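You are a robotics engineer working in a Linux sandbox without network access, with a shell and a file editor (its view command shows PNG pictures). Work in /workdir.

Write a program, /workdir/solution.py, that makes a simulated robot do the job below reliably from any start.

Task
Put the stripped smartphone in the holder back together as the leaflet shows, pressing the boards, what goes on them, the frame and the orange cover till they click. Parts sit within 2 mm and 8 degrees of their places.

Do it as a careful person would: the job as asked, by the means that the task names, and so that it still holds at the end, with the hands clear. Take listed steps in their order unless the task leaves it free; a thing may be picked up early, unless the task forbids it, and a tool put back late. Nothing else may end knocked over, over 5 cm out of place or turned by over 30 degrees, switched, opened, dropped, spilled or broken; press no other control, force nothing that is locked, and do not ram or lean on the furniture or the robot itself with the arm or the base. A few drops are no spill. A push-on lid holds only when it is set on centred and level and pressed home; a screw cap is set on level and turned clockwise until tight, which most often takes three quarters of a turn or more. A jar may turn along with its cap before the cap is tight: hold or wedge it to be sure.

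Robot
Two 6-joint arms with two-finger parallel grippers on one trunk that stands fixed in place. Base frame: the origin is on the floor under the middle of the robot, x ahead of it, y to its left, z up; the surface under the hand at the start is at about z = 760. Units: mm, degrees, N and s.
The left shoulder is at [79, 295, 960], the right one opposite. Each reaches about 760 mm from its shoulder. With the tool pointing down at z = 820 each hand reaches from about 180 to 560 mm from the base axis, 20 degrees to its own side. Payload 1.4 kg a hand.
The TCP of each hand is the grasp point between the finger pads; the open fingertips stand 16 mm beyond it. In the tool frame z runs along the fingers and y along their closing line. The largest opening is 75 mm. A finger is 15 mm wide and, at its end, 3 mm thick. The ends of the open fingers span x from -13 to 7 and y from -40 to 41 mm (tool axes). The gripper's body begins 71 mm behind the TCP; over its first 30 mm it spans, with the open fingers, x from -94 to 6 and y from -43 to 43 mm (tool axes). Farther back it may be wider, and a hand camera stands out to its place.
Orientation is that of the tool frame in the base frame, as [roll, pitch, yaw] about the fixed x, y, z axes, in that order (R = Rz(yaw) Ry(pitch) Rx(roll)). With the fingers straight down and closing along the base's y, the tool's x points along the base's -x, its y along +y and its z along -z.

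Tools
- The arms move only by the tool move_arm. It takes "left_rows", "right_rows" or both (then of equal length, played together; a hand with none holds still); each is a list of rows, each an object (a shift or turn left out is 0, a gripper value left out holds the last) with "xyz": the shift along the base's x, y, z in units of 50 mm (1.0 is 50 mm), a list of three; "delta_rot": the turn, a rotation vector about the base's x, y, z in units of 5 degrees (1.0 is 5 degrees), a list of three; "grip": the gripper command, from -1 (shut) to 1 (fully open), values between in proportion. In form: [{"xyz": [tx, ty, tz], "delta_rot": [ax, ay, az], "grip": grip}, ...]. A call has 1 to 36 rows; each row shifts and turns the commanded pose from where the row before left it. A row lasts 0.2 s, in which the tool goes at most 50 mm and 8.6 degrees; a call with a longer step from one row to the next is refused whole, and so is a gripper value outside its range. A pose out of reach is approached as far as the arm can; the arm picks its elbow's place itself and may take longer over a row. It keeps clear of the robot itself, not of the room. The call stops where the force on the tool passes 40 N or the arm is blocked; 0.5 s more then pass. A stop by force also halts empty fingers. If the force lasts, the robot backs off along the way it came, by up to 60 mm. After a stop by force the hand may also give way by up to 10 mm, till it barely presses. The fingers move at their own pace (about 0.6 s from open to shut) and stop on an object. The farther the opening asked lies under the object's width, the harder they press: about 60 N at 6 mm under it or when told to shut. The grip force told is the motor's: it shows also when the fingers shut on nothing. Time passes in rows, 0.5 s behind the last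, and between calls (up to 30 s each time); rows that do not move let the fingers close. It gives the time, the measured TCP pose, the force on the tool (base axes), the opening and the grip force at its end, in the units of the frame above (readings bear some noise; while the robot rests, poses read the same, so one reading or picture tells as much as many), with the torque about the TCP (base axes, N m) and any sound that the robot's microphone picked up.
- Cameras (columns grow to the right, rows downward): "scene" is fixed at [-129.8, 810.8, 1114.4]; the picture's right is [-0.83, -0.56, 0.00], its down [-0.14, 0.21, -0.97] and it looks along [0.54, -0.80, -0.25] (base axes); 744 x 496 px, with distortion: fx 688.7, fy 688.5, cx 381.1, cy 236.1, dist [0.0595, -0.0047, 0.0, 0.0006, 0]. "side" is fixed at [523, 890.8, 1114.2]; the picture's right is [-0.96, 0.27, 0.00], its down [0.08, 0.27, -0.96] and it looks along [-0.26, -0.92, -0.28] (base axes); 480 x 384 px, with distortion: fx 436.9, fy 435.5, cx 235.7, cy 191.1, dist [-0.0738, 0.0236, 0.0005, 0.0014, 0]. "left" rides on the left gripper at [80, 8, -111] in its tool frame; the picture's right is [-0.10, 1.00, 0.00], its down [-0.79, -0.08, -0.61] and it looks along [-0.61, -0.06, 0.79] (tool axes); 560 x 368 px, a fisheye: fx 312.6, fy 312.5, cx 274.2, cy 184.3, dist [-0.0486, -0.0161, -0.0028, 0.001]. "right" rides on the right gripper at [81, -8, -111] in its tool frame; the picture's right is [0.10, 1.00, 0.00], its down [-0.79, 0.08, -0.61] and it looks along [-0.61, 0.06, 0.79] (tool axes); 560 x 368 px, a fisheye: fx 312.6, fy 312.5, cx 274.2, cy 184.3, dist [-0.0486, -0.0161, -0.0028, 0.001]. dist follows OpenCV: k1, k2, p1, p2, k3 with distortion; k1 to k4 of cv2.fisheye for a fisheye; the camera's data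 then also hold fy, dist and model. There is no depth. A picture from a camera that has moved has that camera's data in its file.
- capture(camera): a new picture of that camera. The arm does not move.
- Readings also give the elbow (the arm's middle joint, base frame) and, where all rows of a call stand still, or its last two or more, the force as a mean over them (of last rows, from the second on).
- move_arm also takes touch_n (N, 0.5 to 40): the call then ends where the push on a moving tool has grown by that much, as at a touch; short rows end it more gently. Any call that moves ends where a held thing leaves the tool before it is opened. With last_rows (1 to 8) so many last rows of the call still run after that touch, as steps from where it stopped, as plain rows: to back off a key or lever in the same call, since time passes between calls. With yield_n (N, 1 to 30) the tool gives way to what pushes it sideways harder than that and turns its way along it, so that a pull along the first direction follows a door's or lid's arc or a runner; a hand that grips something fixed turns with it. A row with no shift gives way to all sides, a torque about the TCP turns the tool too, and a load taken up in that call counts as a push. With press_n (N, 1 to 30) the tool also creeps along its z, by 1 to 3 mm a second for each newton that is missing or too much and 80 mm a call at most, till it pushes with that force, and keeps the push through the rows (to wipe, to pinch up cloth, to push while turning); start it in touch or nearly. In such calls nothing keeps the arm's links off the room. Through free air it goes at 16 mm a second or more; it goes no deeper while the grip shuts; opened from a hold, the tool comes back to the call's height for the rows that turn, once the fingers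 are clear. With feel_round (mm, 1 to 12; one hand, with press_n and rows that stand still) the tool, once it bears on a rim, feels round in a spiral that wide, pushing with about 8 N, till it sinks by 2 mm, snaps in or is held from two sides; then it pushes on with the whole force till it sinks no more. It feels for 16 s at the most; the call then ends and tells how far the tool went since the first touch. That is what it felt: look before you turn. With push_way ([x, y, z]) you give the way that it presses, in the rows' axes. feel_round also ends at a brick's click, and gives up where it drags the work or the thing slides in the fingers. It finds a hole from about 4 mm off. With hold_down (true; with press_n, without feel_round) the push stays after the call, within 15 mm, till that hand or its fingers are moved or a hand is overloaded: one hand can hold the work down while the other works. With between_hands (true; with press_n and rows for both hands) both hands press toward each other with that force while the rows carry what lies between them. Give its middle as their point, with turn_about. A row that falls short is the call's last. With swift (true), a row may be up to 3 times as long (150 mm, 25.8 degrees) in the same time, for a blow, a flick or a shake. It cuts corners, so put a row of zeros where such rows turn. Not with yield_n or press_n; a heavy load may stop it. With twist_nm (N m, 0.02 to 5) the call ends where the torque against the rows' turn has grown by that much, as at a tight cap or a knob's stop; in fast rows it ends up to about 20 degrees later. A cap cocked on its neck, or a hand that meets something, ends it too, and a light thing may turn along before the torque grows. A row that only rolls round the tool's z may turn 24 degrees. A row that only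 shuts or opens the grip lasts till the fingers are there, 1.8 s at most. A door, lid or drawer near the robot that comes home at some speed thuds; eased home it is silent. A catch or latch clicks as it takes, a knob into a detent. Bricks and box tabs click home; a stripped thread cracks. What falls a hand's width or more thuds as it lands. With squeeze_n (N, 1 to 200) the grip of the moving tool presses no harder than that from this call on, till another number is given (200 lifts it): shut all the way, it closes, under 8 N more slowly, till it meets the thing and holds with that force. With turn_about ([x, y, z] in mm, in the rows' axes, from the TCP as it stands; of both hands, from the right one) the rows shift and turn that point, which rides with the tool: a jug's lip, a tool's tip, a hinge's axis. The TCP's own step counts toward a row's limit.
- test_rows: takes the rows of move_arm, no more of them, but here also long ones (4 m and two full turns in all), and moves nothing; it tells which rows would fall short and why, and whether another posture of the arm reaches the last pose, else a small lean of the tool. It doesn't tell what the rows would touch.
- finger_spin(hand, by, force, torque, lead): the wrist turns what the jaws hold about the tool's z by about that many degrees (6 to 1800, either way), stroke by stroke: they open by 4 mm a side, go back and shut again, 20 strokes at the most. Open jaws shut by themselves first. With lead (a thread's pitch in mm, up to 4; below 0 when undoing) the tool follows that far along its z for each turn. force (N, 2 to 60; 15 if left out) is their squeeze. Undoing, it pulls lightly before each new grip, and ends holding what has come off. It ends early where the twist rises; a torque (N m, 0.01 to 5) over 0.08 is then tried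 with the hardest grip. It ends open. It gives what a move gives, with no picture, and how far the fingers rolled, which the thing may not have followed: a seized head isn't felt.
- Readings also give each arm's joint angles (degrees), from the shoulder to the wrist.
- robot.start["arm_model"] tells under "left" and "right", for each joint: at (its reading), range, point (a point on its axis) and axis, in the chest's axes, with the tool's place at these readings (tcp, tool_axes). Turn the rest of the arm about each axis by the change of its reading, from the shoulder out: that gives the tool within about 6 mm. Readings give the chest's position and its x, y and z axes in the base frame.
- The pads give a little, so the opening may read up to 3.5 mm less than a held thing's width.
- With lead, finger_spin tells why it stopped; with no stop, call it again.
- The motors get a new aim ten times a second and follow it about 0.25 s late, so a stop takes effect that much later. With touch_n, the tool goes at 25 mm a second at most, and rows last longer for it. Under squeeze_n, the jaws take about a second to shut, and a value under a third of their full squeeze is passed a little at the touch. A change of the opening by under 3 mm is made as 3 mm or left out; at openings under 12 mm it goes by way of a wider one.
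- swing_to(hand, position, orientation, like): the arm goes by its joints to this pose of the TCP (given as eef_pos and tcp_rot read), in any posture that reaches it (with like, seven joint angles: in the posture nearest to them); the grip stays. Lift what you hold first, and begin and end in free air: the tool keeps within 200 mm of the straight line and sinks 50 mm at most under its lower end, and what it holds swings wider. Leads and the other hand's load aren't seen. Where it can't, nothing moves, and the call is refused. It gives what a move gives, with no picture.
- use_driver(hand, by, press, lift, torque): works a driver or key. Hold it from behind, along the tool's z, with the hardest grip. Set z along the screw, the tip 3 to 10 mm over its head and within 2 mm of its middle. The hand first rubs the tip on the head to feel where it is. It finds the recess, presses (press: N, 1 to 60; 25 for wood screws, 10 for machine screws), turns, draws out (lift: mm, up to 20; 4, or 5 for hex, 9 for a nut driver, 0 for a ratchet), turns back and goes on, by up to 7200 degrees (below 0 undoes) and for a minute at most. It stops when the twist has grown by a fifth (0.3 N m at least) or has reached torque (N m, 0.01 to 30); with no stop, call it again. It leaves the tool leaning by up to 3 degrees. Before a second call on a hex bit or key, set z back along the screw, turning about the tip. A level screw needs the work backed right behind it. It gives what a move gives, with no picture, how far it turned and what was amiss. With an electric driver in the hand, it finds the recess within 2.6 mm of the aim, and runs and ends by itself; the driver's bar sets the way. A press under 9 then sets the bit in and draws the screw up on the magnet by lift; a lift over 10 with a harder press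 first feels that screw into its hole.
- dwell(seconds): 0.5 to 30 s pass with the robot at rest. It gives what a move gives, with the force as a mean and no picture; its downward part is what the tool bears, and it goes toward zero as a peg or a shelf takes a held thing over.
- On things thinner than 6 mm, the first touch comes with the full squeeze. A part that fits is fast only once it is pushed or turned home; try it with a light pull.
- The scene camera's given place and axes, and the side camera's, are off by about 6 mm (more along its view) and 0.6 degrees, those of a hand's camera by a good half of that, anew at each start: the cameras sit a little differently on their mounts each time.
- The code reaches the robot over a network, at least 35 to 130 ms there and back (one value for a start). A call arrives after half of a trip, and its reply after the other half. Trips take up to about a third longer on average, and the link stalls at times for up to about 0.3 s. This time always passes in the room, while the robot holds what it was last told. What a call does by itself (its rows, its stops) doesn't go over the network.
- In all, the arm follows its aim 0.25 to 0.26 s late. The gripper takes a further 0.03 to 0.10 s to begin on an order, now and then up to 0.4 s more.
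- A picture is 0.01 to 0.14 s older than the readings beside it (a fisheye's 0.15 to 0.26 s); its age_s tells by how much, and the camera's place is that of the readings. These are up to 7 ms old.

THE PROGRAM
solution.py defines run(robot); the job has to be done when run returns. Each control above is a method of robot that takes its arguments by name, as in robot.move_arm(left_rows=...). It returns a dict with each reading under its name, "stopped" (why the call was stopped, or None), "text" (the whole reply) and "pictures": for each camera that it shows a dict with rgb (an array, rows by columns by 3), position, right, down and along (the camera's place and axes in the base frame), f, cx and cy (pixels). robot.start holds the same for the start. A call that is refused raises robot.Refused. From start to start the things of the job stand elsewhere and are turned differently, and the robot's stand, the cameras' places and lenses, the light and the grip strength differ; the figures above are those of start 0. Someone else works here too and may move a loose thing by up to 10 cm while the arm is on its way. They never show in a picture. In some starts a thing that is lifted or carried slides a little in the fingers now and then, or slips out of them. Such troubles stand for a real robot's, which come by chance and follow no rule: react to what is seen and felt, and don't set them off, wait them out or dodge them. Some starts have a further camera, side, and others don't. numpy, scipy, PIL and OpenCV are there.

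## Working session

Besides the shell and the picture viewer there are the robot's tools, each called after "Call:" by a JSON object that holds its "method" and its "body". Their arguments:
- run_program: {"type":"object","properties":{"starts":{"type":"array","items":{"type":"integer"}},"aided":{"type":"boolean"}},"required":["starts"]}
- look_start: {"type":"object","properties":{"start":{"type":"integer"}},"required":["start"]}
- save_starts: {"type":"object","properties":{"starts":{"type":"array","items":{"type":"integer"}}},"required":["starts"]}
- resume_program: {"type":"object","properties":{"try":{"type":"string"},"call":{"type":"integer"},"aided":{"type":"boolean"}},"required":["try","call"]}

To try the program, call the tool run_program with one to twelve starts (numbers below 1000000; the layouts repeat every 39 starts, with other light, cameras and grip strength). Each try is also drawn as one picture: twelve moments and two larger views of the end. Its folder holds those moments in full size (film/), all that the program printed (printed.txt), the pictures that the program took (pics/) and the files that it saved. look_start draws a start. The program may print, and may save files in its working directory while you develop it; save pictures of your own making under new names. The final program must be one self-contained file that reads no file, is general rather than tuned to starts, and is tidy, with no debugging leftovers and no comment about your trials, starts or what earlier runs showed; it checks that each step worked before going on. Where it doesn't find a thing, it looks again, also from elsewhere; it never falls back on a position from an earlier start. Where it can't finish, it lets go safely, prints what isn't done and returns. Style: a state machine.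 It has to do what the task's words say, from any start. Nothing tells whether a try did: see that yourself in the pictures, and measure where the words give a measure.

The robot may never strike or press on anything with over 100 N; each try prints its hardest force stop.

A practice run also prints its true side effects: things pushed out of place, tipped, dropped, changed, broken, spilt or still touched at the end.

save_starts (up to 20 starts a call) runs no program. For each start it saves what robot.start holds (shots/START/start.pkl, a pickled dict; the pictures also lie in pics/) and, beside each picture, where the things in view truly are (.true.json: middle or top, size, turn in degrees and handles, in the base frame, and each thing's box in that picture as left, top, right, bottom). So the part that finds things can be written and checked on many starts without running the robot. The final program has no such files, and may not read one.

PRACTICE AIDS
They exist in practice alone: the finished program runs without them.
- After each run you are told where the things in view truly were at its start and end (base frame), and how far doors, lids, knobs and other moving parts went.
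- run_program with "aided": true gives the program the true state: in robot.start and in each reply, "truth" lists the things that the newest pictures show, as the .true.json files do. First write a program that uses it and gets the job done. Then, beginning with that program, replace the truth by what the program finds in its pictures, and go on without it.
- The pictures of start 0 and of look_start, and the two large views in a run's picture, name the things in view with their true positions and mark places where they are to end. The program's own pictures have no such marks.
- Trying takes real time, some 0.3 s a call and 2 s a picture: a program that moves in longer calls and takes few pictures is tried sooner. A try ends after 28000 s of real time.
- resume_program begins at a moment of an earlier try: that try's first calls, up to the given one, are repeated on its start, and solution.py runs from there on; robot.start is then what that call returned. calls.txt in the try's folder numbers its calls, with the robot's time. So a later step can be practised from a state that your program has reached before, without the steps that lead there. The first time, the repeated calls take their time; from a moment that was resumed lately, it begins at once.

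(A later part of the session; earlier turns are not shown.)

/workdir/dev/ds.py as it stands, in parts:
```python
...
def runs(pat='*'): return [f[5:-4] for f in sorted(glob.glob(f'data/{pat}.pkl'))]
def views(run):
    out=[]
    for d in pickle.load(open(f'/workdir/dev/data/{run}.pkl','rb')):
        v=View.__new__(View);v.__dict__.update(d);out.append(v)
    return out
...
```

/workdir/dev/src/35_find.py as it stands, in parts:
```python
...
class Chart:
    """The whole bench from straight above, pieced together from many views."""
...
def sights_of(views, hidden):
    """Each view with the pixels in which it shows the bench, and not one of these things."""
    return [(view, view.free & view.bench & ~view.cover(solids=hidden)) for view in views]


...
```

```bash
cd /workdir/dev; cat src/50_grasp.py src/60_plan.py
```

```text
# ---------------------------------------------------------------- grasps

def finger_points(opening):
    """Points over the lower ends of both fingers."""
    zs, backs, thicks = np.array(FINGER_SECTIONS)[::-1].T
    rows = []
    for z in TIP_Z - np.array([0, 1.5, 3, 5, 7.5, 10, 14, 18, 23, 29, 36]):
        back, thick = np.interp(z, zs, backs), np.interp(z, zs, thicks)
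        rows += itertools.product(np.linspace(back, TIP_HALF, 7), opening / 2 + np.linspace(0, thick, 3), [z])
    return np.vstack([rows, np.array(rows) * [1, -1, 1]])


def tip_corners(opening):
    return np.array(list(itertools.product((-TIP_HALF, TIP_HALF), np.outer((-1, 1), opening / 2 + np.array([0, TIP_THICK])).flat,
                                           [TIP_Z])))


def gap_to(points, obstacles):
    """The least distance of points from blocks, given as (pose, [low corners, high corners]) pairs."""
    gap = math.inf
    for placed, blocks in obstacles:
        local = apply(inverse(placed), points)[:, None]
        beyond = np.maximum(blocks[:, 0] - local, local - blocks[:, 1])
        gap = min(gap, (np.linalg.norm(np.maximum(beyond, 0), axis=2) + np.minimum(beyond.max(2), 0)).min())
    return gap


@dataclass
class Grasp:
    grip: Grip
    hand: np.ndarray        # in the part's frame
    cost: float
    bearing: float
    lean: float
    laying: tuple = None    # the hand's leans as it lets go of the part, and once the part has settled


def make_grasps(part, grip, bearing, lean, floors):
    """Ways to lay the pads on a grip's faces: the fullest one, and some to either side of it.

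    The floors are pairs of an upward direction in the part's frame and the height over the part's
    lowest point that the fingertips have to keep in it.
    """
    attitude, along = hand_pose((0, 0, 0), bearing, lean), np.eye(3)[1 - grip.axis]
    half = np.array([grip.length / 2, np.ptp(grip.z) / 2])
    middle = np.array([*grip.middle, np.mean(grip.z)])
    basis = np.array([along, UP])
    slides = np.unique(np.round(np.r_[np.arange(-9, 9.1, 1.0), np.linspace(-0.7, 0.7, 5) * half[0]]))
    places = np.array(list(itertools.product(slides, np.arange(-7.5, 7.6, 0.25))))
    origins = middle + places @ basis - TIP_Z * attitude[:3, 2]
    corners = apply(attitude, tip_corners(grip.width))
    kept = np.all([origins @ up + (corners @ up).min() >= (part.corners @ up).min() + height for up, height in floors], 0)
    origins, places = origins[kept], places[kept]
    counts = np.array([math.ceil(2 * half[0]), 7])
    face = (np.indices(counts).reshape(2, -1).T + 0.5) / counts * 2 * half - half
    x, _, z = np.moveaxis((middle + face @ basis - origins[:, None]) @ attitude[:3, :3], 2, 0)
    inside = np.clip(np.minimum.reduce([TIP_Z - z, TIP_HALF - x, 0.75 * (x + TIP_HALF) + 0.66 * (TIP_Z - z)]) / 0.8 + 0.5, 0, 1)
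    areas = inside.mean(1) * 4 * half.prod()
    off = np.abs(inside @ face[:, 0]) / (inside.sum(1) + 1e-6)
    merits = np.sqrt(np.minimum(areas, 45)) - 3 * off / max(half[0], 6) + 0.02 * origins[:, 2]
    merits[areas < 2.3] = -math.inf
    grasps = []
    while len(grasps) < 5 and np.isfinite(merits).any():
        best = merits.argmax()
        grasps.append(Grasp(grip, shift(*origins[best]) @ attitude, grip.cost - merits[best], bearing, lean))
        merits[np.abs(places[:, 0] - places[best, 0]) < max(1.9, 0.3 * half[0])] = -math.inf
    return [grasp for grasp in grasps if grasp.cost < grasps[0].cost + 2.5]


BEARINGS = ((90, -90), (0, 180))      # of a hand that closes along a part's x, or along its y
LEAN_LIMITS = (-33, 40)


@functools.cache
def upright_grasps(part):
    """The grasps with which a part can be set on its seat."""
    return [grasp for grip in part.grips for bearing in BEARINGS[grip.axis] for lean in (-30, -15, 0, 10, 20, 30, 38)
            for grasp in make_grasps(part, grip, bearing, lean, [(UP, grip.floor)])]


def quarter_turns(placed):
    """How many quarter turns a part is from upright."""
    return round(math.acos(np.clip(placed[2, 2], -1, 1)) / (90 * DEG))


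@functools.cache
def moving_grasps(part, up):
    """Grasps for laying a part down elsewhere, on the same face or a quarter turn nearer to upright."""
    grasps = []
    for grip in part.grips:
        floor = 1.0 if part.small else grip.floor
        for bearing in BEARINGS[grip.axis] if abs(up[grip.axis]) < 0.5 else ():
            x, _, z = apply(turn("z", -bearing), up)
            lies = math.atan2(-x, z) / DEG
            face = 90 * round(lies / 90)
            ends = {face, 0} if abs(face) < 180 else {face, face - 90, face + 90}
            for end, lean in itertools.product(ends, (LEAN_LIMITS[0], -15, 0, 15, 30, LEAN_LIMITS[1])):
                settled = lies + lean - end
                laid = float(np.clip(settled, *LEAN_LIMITS))
                if abs(settled - laid) < 22:
                    later_up = (turn("z", bearing) @ turn("y", laid - lies - lean))[:3, 2]
                    found = make_grasps(part, grip, bearing, lies + lean, [(np.array(up), floor), (later_up, floor)])
                    extra = abs(settled - laid) / 8 + (abs(lean) + abs(laid)) / 50
                    grasps += [replace(g, cost=g.cost + extra, laying=(laid, settled)) for g in found[:1 if part.small else 3]]
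    return sorted(grasps, key=lambda grasp: grasp.cost)


# ---------------------------------------------------------------- what lies where

def block(x0, x1, y0, y1, z0, z1):
    return np.array([[x0, y0, z0], [x1, y1, z1]], float)


GROUND = np.array([block(*MAT, -20, 0), block(TABLE_EDGE, 600, -900, 900, -40, TABLE_Z)])
HOLDER_BLOCKS = np.array([block(-HOLDER[0], HOLDER[0], -HOLDER[1], HOLDER[1], 0, HOLDER[2]), KNOB_CORNERS[[0, -1]],
                          block(-29.5, 29.5, -70, 70, 0, FLOOR_Z), *[block(*jaw, 0, JAW_Z) for jaw in JAWS]])


class Bench:
    """What is known of the parts' places."""

    def __init__(self):
        self.parts = make_parts()
        self.poses = {}
        self.stands = {}        # where parts were found on their stands
        self.seated = []
        self.holder = np.eye(4)

    def seat(self, part):
        return (self.seat(part.on) if part.on else self.holder) @ part.seat

    def note(self, part, placed):
        if part.on_stand:       # it is laid out the way round in which it goes in
            placed = min((placed @ symmetry for symmetry in part.turns()), key=lambda p: abs(heading(p)))
            if abs(placed[2, 3] - STAND_Z) < 1:
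                self.stands[part] = placed
        self.poses[part] = placed

    def obstacles(self, without, near):
        """The things about a place that the fingers may meet."""
        things = [(np.eye(4), GROUND), (self.holder, HOLDER_BLOCKS)]
        for part, placed in self.stands.items():
            x, y = np.maximum(part.half - 2.5, 3)
            things.append((placed, np.array([block(-x, x, -y, y, -STAND_Z, -0.5)])))
        things += [(placed, part.blocks) for part, placed in self.poses.items() if part is not without]
        reach = 75 + without.radius / 2
        return things[:2] + [(placed, blocks) for placed, blocks in things[2:]
                             if np.linalg.norm(placed[:2, 3] - near[:2]) < np.abs(blocks[..., :2]).max() + reach]


# ---------------------------------------------------------------- planning

CORNERS = np.array([(1, 1), (1, -1), (-1, 1), (-1, -1)], float)
HOVER = 22.0


def shortfall(part):
    """How far within its seat's corner a part's low corner is set down."""
    return {Guide.POCKET: np.minimum(2.6, 0.52 * part.half), Guide.LID: np.full(2, -1.9), Guide.NOTHING: np.zeros(2)}[part.guide]


def entry(part, way):
    """A part's pose over its seat, tipped so that one corner dips in a little way off its own corner of the seat."""
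    if part.guide is Guide.POCKET:
        tilt = np.clip(1.1 / (2 * part.half - shortfall(part)), np.minimum(2.6 * DEG, 1.6 / part.half), 8 * DEG)
    else:
        tilt = np.array([4.0, 0.9]) * DEG * (part.guide is Guide.LID)
    corner = way * part.half
    tipped = pose(from_vector(np.array([-way[1] * tilt[1], way[0] * tilt[0], 0])))
    return shift(*(corner - way * shortfall(part))) @ tipped @ shift(*-corner)


def strain(q):
    """How badly a posture suits fine work."""
    return math.inf if q is None or q[2] < 16 * DEG else (max(0, 60 - q[2] / DEG) / 16) ** 2


@dataclass
class Hold:
    """An arm's way to hold a part."""
    arm: Arm
    grasp: Grasp
    cost: float
    ways: list = None       # the corners by which it can then go into its seat, best first
    turned: np.ndarray = None       # the pose of the part as it is to be picked
    opening: float = 0.0
    laid: np.ndarray = None     # the part's pose where it is let go, if it is not to go to its seat
    settled: np.ndarray = None      # and after that

    @property
    def kind(self):
        return self.arm.name, self.grasp.grip.axis, self.grasp.bearing, round(self.grasp.lean / 10)


class Planner:
    """Chooses how to get one part to its seat, if need be by way of other places on the mat."""

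    def __init__(self, bench, arms, part):
        self.bench, self.arms, self.part = bench, arms, part
        self.failures = Counter()
        self.holds = self.seat_holds()

    def seat_holds(self):
        """The holds with which the part can be put into its seat, best first."""
        part, goal, holds = self.part, self.bench.seat(self.part), []
        things = self.bench.obstacles(part, goal[:3, 3])[2:] if part.guide is not Guide.LID else []
        for grasp, arm in itertools.product(upright_grasps(part), self.arms):
            width = grasp.grip.width
            q = arm.reach(goal @ grasp.hand, width + 4)
            if strain(q) == math.inf or arm.reach(shift(z=part.rim + 10) @ goal @ grasp.hand, width + 4, q) is None:
                continue
            room = gap_to(apply(goal @ grasp.hand, finger_points(width + 3)), things)
            ways = []
            for way in CORNERS:
                tipped = shift(z=0.8) @ goal @ entry(part, way)
                cost = strain(arm.reach(shift(z=part.rim + 3) @ tipped @ grasp.hand, width, q))
                if cost < math.inf:
                    gap = min(gap_to(apply(tipped @ grasp.hand, finger_points(width)), things),
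                              gap_to(apply(tipped, part.skirt), things) + 0.7)
                    ways.append((cost + 2 * max(0, 1.5 - gap), len(ways), way))
            ways = sorted(ways)[:2] + [w for w in sorted(ways)[2:] if w[0] < min(ways)[0] + 2]
            if ways and room > -1:
                cost = grasp.cost + abs(grasp.lean) / 25 + strain(q) / 2 + np.mean([w[0] for w in ways[:2]])
                holds.append(Hold(arm, grasp, cost + 2 * max(0, 1 - room) + 2 * (len(ways) < 2), [w[2] for w in ways]))
        return sorted(holds, key=lambda hold: hold.cost)

    def blame(self, hold):
        """Makes a hold that has failed, and those like it, dearer."""
        self.failures[hold.kind] += 1
        self.holds = sorted((replace(h, cost=h.cost + 1.5 * (h.kind == hold.kind)) for h in self.holds), key=lambda h: h.cost)

    def pick_cost(self, hold, placed, things=None):
        """What it costs to take the part as it lies with a hold, and how wide to open for it."""
        hand, width = placed @ hold.grasp.hand, hold.grasp.grip.width
        q = hold.arm.reach(hand, width + 10)
        if strain(q) == math.inf or hold.arm.reach(shift(z=HOVER) @ hand, width + 10, q) is None:
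            return math.inf, 0
        things, best = things or self.bench.obstacles(self.part, placed[:3, 3]), (math.inf, 0)
        for spare in (10, 7, 4):
            opening = min(width + spare, FULL_OPENING)
            gap = gap_to(apply(hand, finger_points(opening)), things)
            best = min(best, (math.inf if gap < 0.2 else strain(q) + (10 - spare) / 4 + 1.5 * max(0, 1.4 - gap), opening))
            if gap > 1.4:
                break
        return best

    def picks(self, holds, placed, margin=0.0):
        """Those of these sorted holds that take the part as it lies, best first, down to a margin behind the best."""
        things, picks, least = self.bench.obstacles(self.part, placed[:3, 3]), [], math.inf
        for hold in holds:
            if hold.cost > least + margin:
                break
            for symmetry in [np.eye(4)] if self.part.on_stand or hold.grasp.laying else self.part.turns():
                cost, opening = self.pick_cost(hold, placed @ symmetry, things)
                if cost < math.inf:
                    picks.append(replace(hold, cost=hold.cost + cost, turned=placed @ symmetry, opening=opening))
                    least = min(least, picks[-1].cost)
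        return sorted(picks, key=lambda pick: pick.cost)

    def moves(self, placed):
        """Holds for laying the part down elsewhere, each with the quarter turns that it leaves to do."""
        moves = []
        for grasp, arm in itertools.product(moving_grasps(self.part, tuple(np.round(placed[2, :3], 2))), self.arms):
            hold = Hold(arm, grasp, grasp.cost)
            left = quarter_turns(hand_pose((0, 0, 0), 0, grasp.laying[1]) @ inverse(grasp.hand))
            moves.append((replace(hold, cost=hold.cost + 1.5 * self.failures[hold.kind]), left))
        return sorted(moves, key=lambda move: move[0].cost)

    def prospect(self, placed):
        """What it costs to go on from a pose."""
        turns = quarter_turns(placed)
        holds = [hold for hold, left in self.moves(placed) if left < turns] if turns else self.holds[:16]
        picks = self.picks(holds, placed)
        return 20 * turns + (picks[0].cost if picks else 16)

    def free_places(self):
        """Handy places on the mat with room for the part: for either arm, and for both."""
        part, places = self.part, []
        grid = np.array(list(itertools.product(range(-170, 60, 20), range(-300, 301, 20), [3])), float)
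        room = np.array([min(over_mat(at) + 6, gap_to(at[None], self.bench.obstacles(part, at)[1:])) for at in grid])
        cramped = np.where(room < min(part.half) + 12, math.inf, np.maximum(0, part.radius + 22 - room) * (4 if part.small else 2))
        spans = [np.abs(np.linalg.norm((grid - arm.shoulder)[:, :2], axis=1) - 380) for arm in self.arms]
        for costs in (np.max(spans, axis=0), *spans):
            costs = costs + cramped + 0.1 * np.abs(grid[:, 1])
            for _ in range(2):
                for place in places:
                    costs[np.linalg.norm(grid - place, axis=1) < 45] = math.inf
                if costs.min() < math.inf:
                    places.append(grid[costs.argmin()])
        return places

    def lay_down(self, picks):
        """The best of these holds and places for laying the part down, or None."""
        part, best, prospects = self.part, None, {}
        for index, place in enumerate(self.free_places()):
            things = self.bench.obstacles(part, place)
            for pick, bearing in itertools.product(picks, range(0, 360, 30)):
                laid, settled = (resting(part, hand_pose((0, 0, 0), bearing, lean) @ inverse(pick.grasp.hand), place, 0.0)
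                                 for lean in pick.grasp.laying or [pick.grasp.lean] * 2)
                key = index, tuple(np.round(settled[:3, :3], 1).flat)
                if best and pick.cost + prospects.get(key, -8) > best.cost:
                    continue
                outline = apply(settled, part.skirt[::3])
                if over_mat(outline).min() < 2 or gap_to(outline, things[1:]) < 5:
                    continue
                cost, opening = self.pick_cost(pick, laid, things)
                if cost < math.inf:
                    if key not in prospects:
                        prospects[key] = self.prospect(settled)
                    cost += pick.cost + prospects[key]
                    if not best or cost < best.cost:
                        best = replace(pick, cost=cost, laid=laid, settled=settled)
        return best

    def next_move(self, aside=False):
        """How to pick the part where it lies, and where to take it; None if there is no way."""
        placed = self.bench.poses[self.part]
        level = placed[2, 2] > math.cos((7 if self.part.small else 10) * DEG)
        direct = self.picks(self.holds, placed)[:1] if level and not aside else []
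        if direct and direct[0].cost < self.holds[0].cost + 3.5:
            return direct[0]
        moves, picks = self.moves(placed), []
        for turns in range(3):
            found = self.picks([hold for hold, left in moves if left == turns], placed, 4)
            picks += list({pick.kind: pick for pick in found[::-1]}.values())[::-1][:6]
        staged = self.lay_down(picks)
        if direct and (not staged or direct[0].cost < staged.cost + 7):
            return direct[0]
        return staged

    def press_pose(self, placed):
        """The arm, and the pose of its hand, for pressing the part with the fingertips."""
        part, options = self.part, []
        things = self.bench.obstacles(part, placed[:3, 3])[2:] if part.guide is not Guide.LID else []
        top = max(s.z[1] for s in part.shapes if s.solid and s.covers(np.array([part.press_at + [0, part.press_opening / 2]]), 1)[0])
        for arm, bearing, lean in itertools.product(self.arms, (0, 180) if part.press_opening else range(0, 360, 30),
                                                    (-15, 0, 10, 20, 30, 38)):
            point = TIP + [np.sign(lean) * TIP_HALF, 0, 0]
            hand = placed @ hand_pose((*part.press_at, top), bearing, lean) @ shift(*-point)
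            q = arm.reach(shift(z=8) @ hand, part.press_opening)
            if strain(q) < math.inf:
                gap = gap_to(apply(hand, finger_points(part.press_opening)), things)
                cost = strain(q) + abs(lean) / 25 + 2 * max(0, 1.5 - gap) + np.ptp(q - arm.q) / 4
                options.append((cost, len(options), arm, hand, point))
        return min(options)[2:] if options else None


def viewpoints(arms, point, height):
    """Postures from which a hand's camera sees a point well, each with its cost and the way to the camera."""
    found = []
    for arm, swing, lean in itertools.product(arms, (0, -35, 35, -70, 70, -100, 100), (-20, 0, 15, 30, 40)):
        out = point - arm.shoulder
        hand = hand_pose(point, math.atan2(out[1], out[0]) / DEG + swing, lean) @ shift(-10, 0, -48)
        hand = shift(z=max(0, height + 14 - apply(hand, tip_corners(FULL_OPENING))[:, 2].min())) @ hand
        q = arm.reach(hand)
        if strain(q) < math.inf:
            sight = unit(apply(hand, arm.mount[:3, 3]) - point)
            found.append((strain(q) / 8 + np.abs(q - arm.q).max() / 2 + 4 * max(0, 0.7 - sight[2]), arm, q, sight))
    return found
```

```bash
cd /workdir/dev; cat src/70_job.py
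```

```text
# ---------------------------------------------------------------- the job

class State(enum.Enum):
    CALIBRATE, SURVEY, NEXT, EXAMINE, PLAN, PICK, LAY_DOWN, INSERT, CHECK, PRESS, RECOVER, FINISH, DONE = range(13)


SQUEEZE = 45
NUDGES = np.array([(0, 0, 0), (2, 0, 0), (-2, 0, 0), (0, 2, 0), (0, -2, 0), (2, 2, 0), (2, -2, 0), (-2, 2, 0), (-2, -2, 0)], float)
DRAG_LOAD = 4.0
MOST_SETBACKS = 12
SURVEY_STOPS = (((-90, 0, 0, 0), (-70, 110, 0, -10), (-70, 250, 15, -10), (-150, 260, 0, -15), (-150, 100, -20, -15),
                 (-40, 30, -30, 20)),
                ((-150, 20, 20, -10), (-20, 80, -45, 0), (10, 190, -20, 5), (-20, 310, 20, 0), (-130, 330, 30, -10),
                 (-160, 180, 0, -20)))      # the left hand's x, y, bearing and lean


class Job:
    """The state machine: each state is a method that returns the next one."""

    def __init__(self, robot):
        self.robot, self.bench = robot, Bench()
        self.arms = [Arm(robot, name) for name in ("left", "right")]
        self.planners, self.setbacks = {}, Counter()
        self.part = self.hold = None
        self.held = None        # the part's pose in the hand
        self.examined = False       # whether the part's lie has been seen from near by
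        self.lost_at = None     # where to look first for a part whose place is unknown
        self.shunned = []
        self.surveys = 0
        self.views = []

    def run(self):
        state = State.CALIBRATE
        while state is not State.DONE:
            log(f"== {state.name} {self.part and self.part.name} t {self.robot.t} cpu {time.process_time():.0f}")  # dev
            try:
                state = getattr(self, state.name.lower())()
            except (Trouble, self.robot.Refused) as trouble:
                log("TROUBLE", trouble, self.arm.reply["stopped"])  # dev
                state = self.setback(State.RECOVER) if state is not State.FINISH else State.DONE
        left = [part.name for part in self.bench.parts if part not in self.bench.seated]
        print("Not done: " + ", ".join(left) if left else "The phone is assembled.")

    def setback(self, then):
        self.setbacks[self.part] += 1
        return then if self.setbacks[self.part] <= MOST_SETBACKS else State.FINISH

    @property
    def planner(self):
        if self.part not in self.planners:
            self.planners[self.part] = Planner(self.bench, self.arms, self.part)
        return self.planners[self.part]

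    @property
    def due(self):
        return next((part for part in self.bench.parts if part not in self.bench.seated), None)

    # -- looking

    def use(self, arm):
        if arm is not self.arm:
            self.arm.park()
        self.arm = arm
        return arm

    def look(self):
        cargo = [apply(self.held, self.part.corners)] if self.arm.gripped else []
        view = self.arm.locate(self.arm.capture(), BENCH_EDGES, cargo)
        keep(view, self)  # dev
        return view

    def look_round(self, point, views, count):
        """Adds pictures of a point from other sides till there are so many."""
        def cost(option):
            effort, arm, _, sight = option
            nearest = max((sight @ unit(view.eye - point) for view in views), default=0)
            return effort + 3 * (arm is not self.arm) + 0.15 * max(0, 38 - math.acos(min(nearest, 1)) / DEG)

        while len(views) < count:
            options = viewpoints(self.arms, point, 31 if over_holder(point, 45) else 14)
            if not options:
                raise Trouble("there is nowhere to look from")
            _, arm, q, _ = min(options, key=cost)
            self.use(arm).travel(q, FULL_OPENING)
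            views = views + [self.look()]
        return views

    def others(self, parts):
        return [KNOB_CORNERS] + [silhouette(part, placed) for part, placed in self.bench.poses.items() if part not in parts]

    def spot(self, views, expected, reach):
        """The part's pose, if it lies as expected and within reach of there."""
        part, middle = self.part, apply(expected, self.part.middle)
        if over_holder(middle):
            nudges = [(x, y, 0) for x, y in itertools.product((-2, 0, 2), repeat=2)]
            fit = best_fit(views, part, expected, certainty((2, 2, 0.4), (2, 2, 5)), nudges)
            log("  spot on holder", fit.share, fit.resemblance, tw(inverse(expected) @ fit.pose))  # dev
            return fit.pose if fit.share > 0.3 else None
        plans = plans_about(views, part, middle, reach, self.others([part]))
        swings = np.linspace(-1, 1, 5) * min(16, 2 * reach)
        find = plans and search(plans, part, middle, reach, swings, expected, apply(expected, part.corners)[:, 2].min())
        log("  spot", find and find.score, find and tw(inverse(expected) @ find.pose))  # dev
        return fit_lying(views, part, find.pose) if find and find.score > 0.3 else None

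    def fit_held(self, views, slide, rise):
        """Refines the part's pose in the fingers, where it may have slid and risen by about so much."""
        closing, up = self.held[1, :3], (self.arm.hand @ self.held)[2, :3]
        along = unit(np.cross(closing, up))
        axes = np.array([along, closing, np.cross(along, closing)])
        to_axes = np.kron(np.eye(2), axes)
        information = to_axes.T @ certainty((slide, 0.3, rise), (0.6, 1.5, 0.8)) @ to_axes
        nudges = np.outer((0, 1.3, -1.3, 2.6, -2.6), axes[2]) if rise > 0.5 else np.zeros((1, 3))
        fit = best_fit([self.arm.inside(view) for view in views], self.part, self.held, information, nudges)
        log(f"  held share {fit.share:.2f} like {fit.resemblance:.2f}", tw(inverse(self.held) @ fit.pose))  # dev
        self.held = fit.pose
        views[-1].part = views[-1].hand @ self.held  # dev
        return fit

    def settle_held(self, view, point, low, high):
        """Moves the held part along the line of sight, on which a picture says least, till a point of it is between two heights."""
        there = apply(view.hand @ self.held, point)
        sight = unit(there - view.eye)
        change = np.clip(there[2], low, high) - there[2]
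        self.held = inverse(view.hand) @ shift(*(sight * np.clip(change / sight[2], -3, 3))) @ view.hand @ self.held
        if change: log("  settled", change)  # dev

    def tour(self, arm, stops):
        """Pictures over an arm's side of the bench, with the fingers at several openings."""
        views = []
        for x, y, bearing, lean in stops:
            postures = (arm.reach(hand_pose((x, y * arm.side, 100), bearing * arm.side, lean + more)) for more in (0, 10, 20, 30))
            q = next((q for q in postures if q is not None), None)
            if q is not None:
                self.use(arm).travel(q, (70, 20, 45)[len(views) % 3])
                views.append(arm.capture())
        return views

    # -- states: finding things

    def calibrate(self):
        """Finds the mat, and learns how each hand and its camera truly stand."""
        pictures = self.robot.start["pictures"]
        height = min(apply(arm.reading, TIP)[2] for arm in self.arms) * 0 + 766
        mat = find_mat([View(picture) for picture in pictures.values()], height)
        for arm in self.arms[::-1]:
            arm.base = inverse(mat)
            arm.park()
        for arm in self.arms:
            views = self.tour(arm, SURVEY_STOPS[0])
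            arm.find_mount(views)
            self.views += [arm.locate(view, BENCH_EDGES) for view in views]
        for view in self.views: keep(view, self)  # dev
        return State.SURVEY

    def survey(self):
        """Looks for all loose parts over the whole bench."""
        bench = self.bench
        if self.surveys:
            self.views = [arm.locate(view, BENCH_EDGES) for arm in sorted(self.arms, key=lambda arm: arm is not self.arm)
                          for view in self.tour(arm, SURVEY_STOPS[self.surveys % 2])]
            for view in self.views: keep(view, self)  # dev
        self.surveys += 1
        loose = [part for part in bench.parts if part not in bench.seated]
        found = take_stock(self.views, loose, [HOLDER_CORNERS] + self.others(loose), self.shunned)
        for part in loose:
            if part in found:
                log(f"  found {part.name} {found[part].score:.2f} {found[part].level}", tw(found[part].pose))  # dev
                bench.note(part, found[part].pose)
        self.lost_at, self.examined = None, False
        return State.NEXT

    def next(self):
        if self.part is not self.due:
            self.part, self.examined = self.due, False
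        if self.part is None:
            return State.FINISH
        return State.PLAN if self.part in self.bench.poses else self.setback(State.SURVEY)

    def examine(self):
        """Looks at the part from near by, or for it round where it was last."""
        part, bench = self.part, self.bench
        point = apply(bench.poses[part], part.middle) if part in bench.poses else self.lost_at
        views = self.look_round(point, [], 2)
        find = take_stock(views, [part], self.others([part]), self.shunned).get(part)
        bench.poses.pop(part, None)
        if not find:
            return self.setback(State.SURVEY)
        placed = fit_lying(views, part, find.pose)
        log(f"  examined {find.score:.2f} {find.level}", tw(placed))  # dev
        middle = apply(placed, part.middle)
        self.examined = np.linalg.norm(middle - point) < 30
        views[-1].part = placed  # dev
        bench.note(part, placed)
        return State.PLAN if self.examined else self.setback(State.PLAN)

    def plan(self):
        """Chooses the next move of the part or, if it is hemmed in, of a neighbour."""
        part, bench = self.part, self.bench
        placed = bench.poses[part]
        if not self.examined and placed[2, 2] < math.cos(1.5 * DEG):
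            return State.EXAMINE
        self.hold = self.planner.next_move(aside=part is not self.due)
        if self.hold:
            log("  hold", self.hold.kind, round(self.hold.cost, 1), self.hold.grasp.grip.middle, self.hold.settled is not None and tw(self.hold.settled))  # dev
            return State.PICK
        gaps = {other: gap_to(apply(placed, part.skirt), [(there, other.blocks)]) + 5 * self.setbacks[other]
                for other, there in bench.poses.items() if other is not part and other not in bench.seated}
        if part is self.due and min(gaps.values(), default=math.inf) < 20:
            self.setbacks[part] += 1
            self.part, self.examined = min(gaps, key=gaps.get), False
            return self.setback(State.PLAN)
        return self.setback(State.EXAMINE if part is self.due else State.NEXT)

    # -- states: moving things

    def pick(self):
        part, hold = self.part, self.hold
        arm, grasp, placed = self.use(hold.arm), hold.grasp, hold.turned
        arm.travel(arm.joints_for(shift(z=HOVER) @ placed @ grasp.hand), hold.opening)
        views = [self.look()]
        placed = self.spot(views, placed, 8)
        if placed is None:
            return self.setback(State.EXAMINE)
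        self.bench.poses[part] = placed
        if self.planner.pick_cost(hold, placed)[0] == math.inf:
            return self.setback(State.PLAN)
        top = apply(placed, part.corners)[:, 2].max()
        rise = top + 2.5 - apply(placed @ grasp.hand, tip_corners(hold.opening))[:, 2].min()
        arm.servo(shift(z=rise) @ placed @ grasp.hand, (1.5, 1.5, 2), 1.5)
        placed = self.refine(placed)
        for attempt in range(4):
            arm.servo(shift(z=0.15 * attempt) @ placed @ grasp.hand, (1.2, 1.2, 0.45), 1.2)
            placed = self.bench.poses[part] = self.refine(placed)
            log("  at grasp", arm.count, tw(inverse(placed @ grasp.hand) @ arm.hand), arm.q / DEG)  # dev
            if not self.shut_on(placed):
                self.planner.blame(hold)
                return self.setback(State.RECOVER)
            standing_out = apply(inverse(self.held), tip_corners(grasp.grip.width))[:, 2].min()
            log("  shut", arm.opening - grasp.grip.width, "out", standing_out, grasp.grip.floor)  # dev
            if hold.laid is not None or standing_out > grasp.grip.floor - 1.2 - 0.15 * attempt or attempt == 3:
                break
            placed = shift(*(arm.hand @ self.held)[:2, 3] - placed[:2, 3]) @ placed
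            arm.grip(hold.opening, 10)     # it has ridden up between the fingers
        del self.bench.poses[part]
        arm.lift(HOVER)
        return State.INSERT if hold.laid is None else State.LAY_DOWN

    def refine(self, placed):
        """The part's pose from a new picture, given one that is nearly right."""
        view = self.look()
        fit = best_fit([view], self.part, placed, lying(placed, 0.03, 0.05 if lies_flat(placed) else 2), 0.6 * NUDGES[:5])
        log(f"  near share {fit.share:.2f} like {fit.resemblance:.2f}", tw(inverse(placed) @ fit.pose))  # dev
        view.part = fit.pose  # dev
        return fit.pose

    def shut_on(self, placed):
        """Shuts the fingers on the part and sees how it sits in them; tells whether they hold it."""
        arm, grasp = self.arm, self.hold.grasp
        self.held = inverse(grasp.hand)
        self.held[[0, 2], 3] = (inverse(arm.hand) @ placed)[[0, 2], 3]
        arm.clicked = False
        arm.grip(0, SQUEEZE)
        if arm.reply["stopped"] or arm.squeeze < 12 or not -3.6 < arm.opening - grasp.grip.width < 1.2:
            log("  missed", arm.opening - grasp.grip.width, arm.squeeze, arm.reply["stopped"])  # dev
            arm.grip(self.hold.opening, 10)
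            return False
        arm.gripped = arm.opening
        self.fit_held([self.look()], 0.15, 1.5)
        return True

    def let_go(self, spare):
        """Eases off, opens by a little and rises; gives the part's pose as it was let go."""
        arm, width = self.arm, self.hold.grasp.grip.width
        arm.bear([-1.5 * UP], self.held[:3, 3])
        placed = arm.hand @ self.held
        arm.grip(min(width + spare, FULL_OPENING), 10)
        log("  opened", arm.opening - width)  # dev
        arm.lift(18)
        return placed

    def lay_down(self):
        part, hold, arm = self.part, self.hold, self.arm
        if hold.laid is None:
            self.hold = hold = self.planner.lay_down([replace(hold, cost=0.0)])
            if hold is None:
                raise Trouble("there is no room to lay the part down")
        hand = hold.laid @ hold.grasp.hand
        arm.travel(arm.joints_for(shift(z=HOVER) @ hand))
        self.look()
        arm.servo(shift(z=6) @ hand, (3, 3, 2), 2)
        arm.land(apply(arm.hand @ self.held, part.corners)[:, 2].min(), 1.0)
        middle = apply(self.let_go(hold.opening - hold.grasp.grip.width), part.middle)
        self.bench.poses[part] = resting(part, hold.settled, middle, 0.0)
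        self.examined = hold.grasp.laying is None or abs(hold.grasp.lean) < 45
        return State.NEXT

    def land_corner(self, corner, wanted, accept):
        """Sets a point of the held part down over its seat; gives by how much it is off, if that is accepted."""
        part, arm, goal = self.part, self.arm, self.bench.seat(self.part)
        bias = np.zeros(2)
        arm.servo(shift(z=part.rim + 4.5) @ goal @ wanted @ inverse(self.held), (1.5, 1.5, 2), 1.2, apply(self.held, corner))
        self.views = self.views[-1:] + [self.look()]
        self.fit_held(self.views, 0.6, 0.6)
        for _ in range(3):
            point = apply(self.held, corner)
            arm.servo(goal @ shift(*bias, part.rim + 1.6) @ wanted @ inverse(self.held), (0.7, 0.7, 1.1),
                      np.clip(30 / part.radius, 0.35, 1), point)
            hover = apply(inverse(goal) @ arm.hand, point) - apply(wanted, corner)  # dev
            arm.land(apply(inverse(goal) @ arm.hand, point)[2], part.rim + 0.5, point)
            view = self.look()
            self.settle_held(view, corner, goal[2, 3] - 0.3, math.inf)
            placed = view.part = inverse(goal) @ view.hand @ self.held
            miss = apply(placed, corner) - apply(wanted, corner)
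            view.part = goal @ placed  # dev
            log("  landed", arm.count, hover, "->", miss, f"yaw {heading(placed):.1f}")  # dev
            if accept(miss[:2], heading(placed)):
                return miss[:2]
            bias -= 0.5 * np.clip(miss[:2], -2, 2)
            arm.lift(part.rim + 2.5 - miss[2])
        return None

    def drag(self, point, way, room, first):
        """Draws a point of the hand along x and y in turn, this far to a wall each; tells whether the walls held it."""
        arm, axes = self.arm, self.bench.seat(self.part)[:3, :3]
        start, pull = apply(arm.hand, point), np.array([0, 0, -DRAG_LOAD])
        arm.bear([axes @ pull], point)
        for axis in (first, 1 - first):
            trace = []  # dev
            for force in (1.8, 2.6, 3.4, 4.2, 5.0, 5.8):
                pull[axis] = way[axis] * force
                arm.bear([axes @ pull], point)
                beyond = way * (axes.T @ (apply(arm.hand, point) - start))[:2] - room
                trace.append(beyond[axis])  # dev
                if beyond.max() > 5.5 or beyond.min() < -room.max() - 4:
                    log("  slid", axis, np.array(trace), beyond)  # dev
                    return False
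                if beyond[axis] > 0.5 * force + 0.3:
                    break
            log("  dragged", axis, np.array(trace))  # dev
            pull[axis] = way[axis] * 2.0
        arm.bear([axes @ pull], point)
        return True

    def seek(self, way, first):
        """One try at getting the held part into its seat; tells whether it seems to be in."""
        part, arm, goal = self.part, self.arm, self.bench.seat(self.part)
        inward, short = way * part.guide.value, np.abs(shortfall(part))
        if part.guide is Guide.NOTHING:
            return self.land_corner(np.zeros(3), np.eye(4), lambda miss, yaw: np.abs(miss).max() < 1.3
                                    and abs(yaw) * DEG * part.radius < 0.7) is not None
        corner = np.array([*way * part.half, 0])
        miss = self.land_corner(corner, entry(part, way), lambda miss, _: np.all((inward * miss < short - 0.6) & (inward * miss > -2.6)))
        point = apply(self.held, corner)
        if miss is None or not self.drag(point, inward, short - inward * miss, first):
            return False
        view = self.look()
        view.part = view.hand @ self.held  # dev
        off = (apply(inverse(goal) @ view.hand, point) - corner) * [*inward, 1]
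        log("  cornered", way, off, f"yaw {heading(inverse(goal) @ view.hand @ self.held):.1f}")  # dev
        if off[:2].min() < -1.5 or off[:2].max() > 2.2:
            return False
        level = pose(goal[:3, :3], apply(arm.hand, point) - goal[:3, :3] @ corner - 0.5 * UP) @ inverse(self.held)
        stops = arm.line(level, point)
        arm.bear([goal[:3, :3] @ [*2.5 * inward, -6]] * len(stops), point, stops)
        arm.bear([goal[:3, :3] @ [*2.5 * inward, -6], -6 * UP], self.held[:3, 3])
        view = self.look()
        view.part = view.hand @ self.held  # dev
        off = to_twist(inverse(goal) @ view.hand @ self.held)
        log("  level", tw(inverse(goal) @ view.hand @ self.held))  # dev
        return arm.clicked or np.abs(off[:2]).max() < 2.0

    def push_home(self, point):
        """Presses ever harder till it clicks."""
        for forces in ((10, 14, 18, 21, 24), (27, 30, 33)):
            if not self.arm.clicked:
                try:
                    self.arm.bear([-force * UP for force in forces], point)
                except Trouble as trouble:      # the arm takes a firm push for being blocked, and eases off
                    if isinstance(trouble, Dropped):
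                        raise
                    return
                log("  pressed", self.arm.force, self.arm.clicked, apply(self.arm.hand, point) - self.bench.seat(self.part)[:3, 3])  # dev

    def insert(self):
        part, hold, arm, goal = self.part, self.hold, self.arm, self.bench.seat(self.part)
        arm.travel(arm.joints_for(shift(z=part.rim + 10) @ goal @ hold.grasp.hand))
        self.views = [self.look()]
        log("  q", arm.q / DEG)  # dev
        for attempt in range(5):
            first = attempt % 2 if part.guide is Guide.POCKET else 0
            if self.seek(hold.ways[attempt % len(hold.ways)], first) or arm.clicked:
                if part.clicks:
                    self.push_home(self.held[:3, 3])
                if arm.clicked or not part.clicks or attempt:
                    self.bench.poses[part] = self.let_go(2.5)
                    return State.CHECK
            arm.lift(part.rim + 5)
        self.planner.blame(hold)
        return self.setback(State.LAY_DOWN)

    def check(self):
        """Sees how the part lies after it was let go over its seat."""
        part, arm, goal = self.part, self.arm, self.bench.seat(self.part)
        if not arm.clicked or DEV_CHECK:  # dev
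         if True:  # dev
            arm.grip(min(self.hold.grasp.grip.width + 40, FULL_OPENING), SQUEEZE)
            self.views = self.look_round(apply(goal, part.middle), [self.look()], 2)
            nudges = [(x, y, 0) for x, y in itertools.product((-2, 0, 2), repeat=2)] + [(0, 0, 2)]
            fit = best_fit(self.views, part, goal, certainty(1.5, 6), nudges)
            off = np.abs(to_twist(inverse(goal) @ fit.pose))
            log(f"  check share {fit.share:.2f} like {fit.resemblance:.2f}", tw(inverse(goal) @ fit.pose))  # dev
            for view in self.views: view.part = fit.pose  # dev
            self.bench.poses[part] = fit.pose
            if arm.clicked: pass  # dev
            elif part.clicks and off[:2].max() < 1.8 and self.setbacks[part] % 2 == 0:
                return State.PRESS
            elif part.clicks or off[:2].max() > 1.6 or off[2] > 1.2 or off[3:5].max() > 7 * DEG:
                self.examined = True
                self.planner.blame(self.hold)
                return self.setback(State.PLAN if fit.share > 0.35 else State.EXAMINE)
        self.bench.poses[part] = goal
        self.bench.seated.append(part)
        return State.NEXT

    def press(self):
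        """Presses the part home with the fingertips."""
        part = self.part
        option = self.planner.press_pose(self.bench.seat(part))
        if option:
            arm, hand, point = option
            self.use(arm).travel(arm.joints_for(shift(z=8) @ hand), part.press_opening)
            self.look()
            arm.servo(shift(z=3.5) @ hand, (1, 1, 1.2), 1, point)
            arm.clicked = False
            arm.land(apply(arm.hand, point)[2] - apply(hand, point)[2], 2.5, point)
            self.push_home(point)
            arm.lift(18)
        return State.CHECK if self.arm.clicked else self.setback(State.CHECK)

    def recover(self):
        """Gets the hand free after something went wrong."""
        part, arm = self.part, self.arm
        if arm.gripped and arm.clicked:
            self.let_go(2.5)
            return State.CHECK
        if part and part not in self.bench.poses:
            self.lost_at = apply(arm.hand, TIP) * [1, 1, 0]
        if apply(arm.hand, TIP)[2] < 45:
            arm.lift(15)
        if arm.gripped:
            self.planner.blame(self.hold)
            self.hold = replace(self.hold, laid=None)
            return State.LAY_DOWN
        return State.EXAMINE if part else State.CALIBRATE

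    def finish(self):
        """Lets go of whatever is held, low over the bench, and clears the hands away."""
        arm = self.arm
        if arm.gripped:
            self.lay_down()
        arm.park()
        return State.DONE


def run(robot):
    Job(robot).run()
```

```bash
cd /workdir/dev; cat pre.py aid.py devrun.py ds.py t_stock.py dbg_cmp.py mkdata.py ed.py lg
```

```text
import sys; sys.path.insert(0,'/workdir/dev')
import devrun,pickle,time
from truth import truth
S=devrun.load(); globals().update({k:v for k,v in S.__dict__.items() if not k.startswith('__')})
np.set_printoptions(precision=2,suppress=True,linewidth=200)
_f={}
def P(*a):
    if 'log' not in _f: _f['log']=open('log.txt','w')
    print(*[round(x,2) if isinstance(x,float) else x for x in a],file=_f['log'],flush=True)
def tw(m): return to_twist(m)*[1,1,1,57.3,57.3,57.3]
OUT=[]
def flush(n=0):
    if 'v' not in _f: _f['v']=open('views2.pkl','wb')
    while len(OUT)>n: v=OUT.pop(0);pickle.dump({k:x for k,x in v.__dict__.items() if k not in('tints','fit','free')}|{'free':np.packbits(v.free),'share':v.fit.share,'matched':v.fit.matched},_f['v'])
    _f['v'].flush()
def keep(v,job):
    v.tag=(job.arm.name,job.part and job.part.name);v.n=getattr(v,'n',job.robot.n);v.held=job.held if job.arm.gripped else None;v.mount=job.arm.mount;OUT.append(v);flush(3)
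    if v.fit.share<.45: P('  (bench share',v.fit.share,v.fit.matched,'call',v.n,')')
S.log,S.keep,S.tw,S.time,S.DEV_CHECK=P,keep,tw,time,False
def loadviews(run):
    f=open(f'/workdir/runs/{run}/views2.pkl','rb');out=[]
    while True:
        try: d=pickle.load(f)
        except EOFError: return out
        v=View.__new__(View);v.__dict__.update(d);v.free=np.unpackbits(v.free).reshape(v.rgb.shape[:2])>0;out.append(v)
"""dev: Job with a chosen subset of parts and true poses in place of the first survey"""
from pre import *
from t_plan import true_pose
import traceback
class Aided(Job):
    only=None;cheat=True;limit=2400
    @property
    def due(s):
        if s.robot.t>s.limit: return None
        return next((p for p in s.bench.parts if p not in s.bench.seated and (s.only is None or p.name.split()[0] in s.only)),None)
    def survey(s):
        if s.surveys or not s.cheat: return Job.survey(s)
        s.surveys=1;TR=truth(devrun.startno())
        for p in s.bench.parts:
            q,tilt=true_pose(p,TR)
            if tilt>60: q=resting(p,q@turn('x',90 if tilt<130 else 180),q[:2,3],q[2,3])
            elif tilt>2: q=resting(p,q,q[:2,3],None)
            s.bench.note(p,q)
        return State.NEXT
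def go(robot,**kw):
    job=Aided(devrun.Rec(robot));job.__dict__.update(kw)
    try: job.run()
    except Exception: P(traceback.format_exc());print('CRASH',traceback.format_exc()[-300:])
    P('END t',job.robot.t,'cpu',time.process_time(),'setbacks',{p and p.name:n for p,n in job.setbacks.items() if n});flush()
"""dev harness: loads src/*.py into one namespace, records every call"""
import glob,pickle,os,time,sys,traceback
sys.path.insert(0,'/workdir/dev')
def load(d='/workdir/dev/src'):
    import types
    m=types.ModuleType('sol');sys.modules['sol']=m
    for f in sorted(glob.glob(d+'/*.py')): exec(compile(open(f).read(),f,'exec'),m.__dict__)
    return m
class Rec:
    def __init__(s,robot):
        s.robot=robot;s.start=robot.start;s.Refused=robot.Refused;s.n=0;s.f=open('rec.pkl','wb');s.put('start',{},robot.start);s.t=0;s.truth=robot.start.get('truth')
    def put(s,name,kw,r): pickle.dump((name,kw,r),s.f);s.f.flush()
    def __getattr__(s,name):
        def call(**kw):
            s.n+=1
            try: r=getattr(s.robot,name)(**kw)
            except s.Refused as e: s.put(name,kw,{'refused':str(e)}); raise
            s.t=r.get('t',s.t);s.put(name,kw,r)
            if r.get('truth'): s.truth=r['truth']
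            return r
        return call
def records(run):
    f=open(f'/workdir/runs/{run}/rec.pkl','rb')
    while True:
        try: yield pickle.load(f)
        except EOFError: return
def startno(): return int(os.getcwd().split('start')[-1].split('_')[0])
class Stub:
    def __init__(s,start): s.start={k:v for k,v in start.items()}
from pre import *
import glob
from t_plan import true_pose
def runs(pat='*'): return [f[5:-4] for f in sorted(glob.glob(f'data/{pat}.pkl'))]
def views(run):
    out=[]
    for d in pickle.load(open(f'/workdir/dev/data/{run}.pkl','rb')):
        v=View.__new__(View);v.__dict__.update(d);out.append(v)
    return out
def lay(run): return int(run.split('start')[1])%39
def tr(run,part): return [t for n,t in truth(lay(run)).items() if n.endswith(part.name)][0]
def crop(v,c,half=22,k=3,gain=1.2):
    c=v.pixels(np.array(c,float));M=np.array([[k,0,k*(half-c[0])],[0,k,k*(half-c[1])]],float)
    return np.clip(cv2.warpAffine(v.rgb,M,(2*half*k,)*2,flags=cv2.INTER_CUBIC)*gain,0,255).astype(np.uint8)[::-1,::-1].copy()
def best(V,c,n=3):
    c=np.array(c,float);ring=c+np.array([[x,y,0] for x in(-8,8) for y in(-8,8)])
    return sorted([v for v in V if v.shows(v.pixels(ring)).all()],key=lambda v:np.linalg.norm(v.eye-c))[:n]
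from ds import *
from t_plan import true_pose
def report(run,V):
    TR=truth(lay(run));parts=make_parts();t=time.process_time()
    F=take_stock(V,parts,[HOLDER_CORNERS,KNOB_CORNERS],[]);out=[];sc=[]
    for p in parts:
        q,tilt=true_pose(p,TR);c=tr(run,p)['w']
        if p not in F: out.append(f'MISSING {p.name} {c} tilt {tilt}');sc.append('--');continue
        f=F[p];m=apply(f.pose,p.middle);e=np.linalg.norm((m-c)[:2]);n=360/p.symmetry;dy=(heading(f.pose)-heading(q)+n/2)%n-n/2;ft=np.degrees(np.arccos(min(1,f.pose[2,2])));sc.append(f'{f.score*100:.0f}')
        if e>3 or (abs(dy)>10 and p.symmetry<12 and tilt<50) or abs(ft-tilt)>3 or abs(m[2]-c[2])>2.5 or f.score<.2 or tilt>15: out.append(f'{"WRONG "+str(m.round()) if e>8 else ""}{p.name} {c} e {e:.1f} dz {m[2]-c[2]:.1f} dy {dy:.0f} tilt {ft:.0f}/{tilt} sc {f.score:.2f}')
    print(run,len(V),f'cpu {time.process_time()-t:.0f}',' '.join(sc),end='');print('',*out,sep='\n    ',flush=True)
if __name__=='__main__':
    S.DEBUG='-d' in sys.argv
    for pat in sys.argv[1:]:
      for run in runs(pat): report(run,views(run))
from ds import *
from mont import mont
ims=[]
for run in sys.argv[1:]:
  V=views(run);parts=make_parts();TR=truth(lay(run));SG=sights_of(V,[HOLDER_CORNERS,KNOB_CORNERS])
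  for p in parts:
    q,tilt=true_pose(p,TR)
    if tilt>2 or p.radius>32: continue
    if not p.on_stand: q[2,3]=0 if q[2,3]>-3 else -6
    sg=best_sights(SG,p,q[:2,3],2)
    if not sg: continue
    f=search(sg,p,q[:2,3],2,np.array([0.]),q,q[2,3])
    for v,seen in sg:
        S.DEBUG=2;S.DUMP.clear();e,s=compare(v,seen,p,f.pose,np.zeros((1,2)));S.DEBUG=0;a,b,l,pl,z=S.DUMP[0]
        print(p.name,e.round(2),s.round(2),'z mean',z.mean(0).round(1),'rms',np.sqrt((z**2).mean(0)).round(1))
        k=110/max(l.shape);im=np.vstack([a*130,b*130,np.dstack([l*255]*3),np.dstack([pl*255]*3)]);ims.append(cv2.resize(im,None,fx=k,fy=k,interpolation=cv2.INTER_NEAREST))
mont(ims,13)
"""collect the calibration-tour views of runs into data/RUN.pkl"""
from pre import *
import glob,os
from t_stock import old
for r in sorted(glob.glob('../runs/0*')):
    run=r.split('/')[-1]
    if os.path.exists(f'data/{run}.pkl') or run<'018': continue
    try: V=old(run) if run<'022' else [v for v in loadviews(run) if v.tag[1] is None][:12]
    except Exception as e: print(run,'x',e);continue
    if len(V)<6: continue
    for v in V:
        for k in('tints','fit'): v.__dict__.pop(k,None)
    pickle.dump([v.__dict__ for v in V],open(f'data/{run}.pkl','wb'));print(run,len(V),end='; ')
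def sub(f,a,b):
    import glob
    f=glob.glob(f'/workdir/dev/src/{f}*')[0];s=open(f).read();assert s.count(a)==1,(f,s.count(a),a);open(f,'w').write(s.replace(a,b))
def cut(f,a,b,new=''):
    """replace from marker a up to (not including) marker b"""
    import glob
    f=glob.glob(f'/workdir/dev/src/{f}*')[0];s=open(f).read();assert s.count(a)==1,(f,s.count(a),a);i=s.index(a);j=s.index(b,i+1) if b else len(s);open(f,'w').write(s[:i]+new+s[j:])
#!/bin/bash
# lg RUN [from-regex] [lines]
sed -n "/${2:-CALIB}/,\$p" /workdir/runs/$1/log.txt | grep -v "== NEXT" | sed 's/ cpu [0-9]*//; s/  */ /g; s/\[ /[/g' | head -${3:-400}
```

```bash
cd /workdir/dev; cat > dbg_chart.py <<'E'
from ds import *
acc=[];
for run in runs('02[456]*')[::3]:
    V=views(run);t=time.process_time();c=Chart(sights_of(V,[HOLDER_CORNERS,KNOB_CORNERS]));acc.append(c.strange);print(run,len(V),round(time.process_time()-t,1),end='; ')
    if len(acc)==3: one=c
m=np.median(acc,0);im=np.vstack([m[::-1,::-1],one.strange[::-1,::-1],one.seen[::-1,::-1]*.5])
cv2.imwrite('/tmp/a.png',cv2.resize(im*255,None,fx=2.5,fy=2.5,interpolation=cv2.INTER_NEAREST))
E
PYTHONPATH=. python dbg_chart.py; ls data | tr '\n' ' '
```

```text
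018_start32.pkl 020_start10.pkl 020_start28.pkl 020_start32.pkl 020_start4.pkl 020_start8.pkl 021_start1.pkl 021_start10.pkl 021_start28.pkl 021_start30.pkl 021_start32.pkl 021_start4.pkl 021_start8.pkl 022_start43.pkl 022_start49.pkl 023_start40.pkl 023_start44.pkl 023_start46.pkl 023_start47.pkl 023_start48.pkl 023_start49.pkl 023_start55.pkl 023_start60.pkl 023_start62.pkl 023_start64.pkl 023_start67.pkl 023_start74.pkl 024_start1.pkl 024_start10.pkl 024_start13.pkl 024_start17.pkl 024_start23.pkl 024_start25.pkl 024_start27.pkl 024_start28.pkl 024_start4.pkl 024_start5.pkl 024_start8.pkl 024_start9.pkl 025_start1.pkl 025_start17.pkl 025_start27.pkl 025_start4.pkl 025_start5.pkl 025_start9.pkl 026_start11.pkl 026_start12.pkl 026_start14.pkl 026_start15.pkl 026_start18.pkl 026_start19.pkl 026_start20.pkl 026_start24.pkl 026_start26.pkl 026_start29.pkl 026_start3.pkl 026_start38.pkl Traceback (most recent call last):
  File "/workdir/dev/dbg_chart.py", line 1, in <module>
    from ds import *
  File "/workdir/dev/ds.py", line 1, in <module>
    from pre import *
  File "/workdir/dev/pre.py", line 3, in <module>
    from truth import truth
  File "/workdir/dev/truth.py", line 2, in <module>
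    from cam import O
  File "/workdir/dev/cam.py", line 1, in <module>
    import numpy as np, cv2
ModuleNotFoundError: No module named 'cv2'
```

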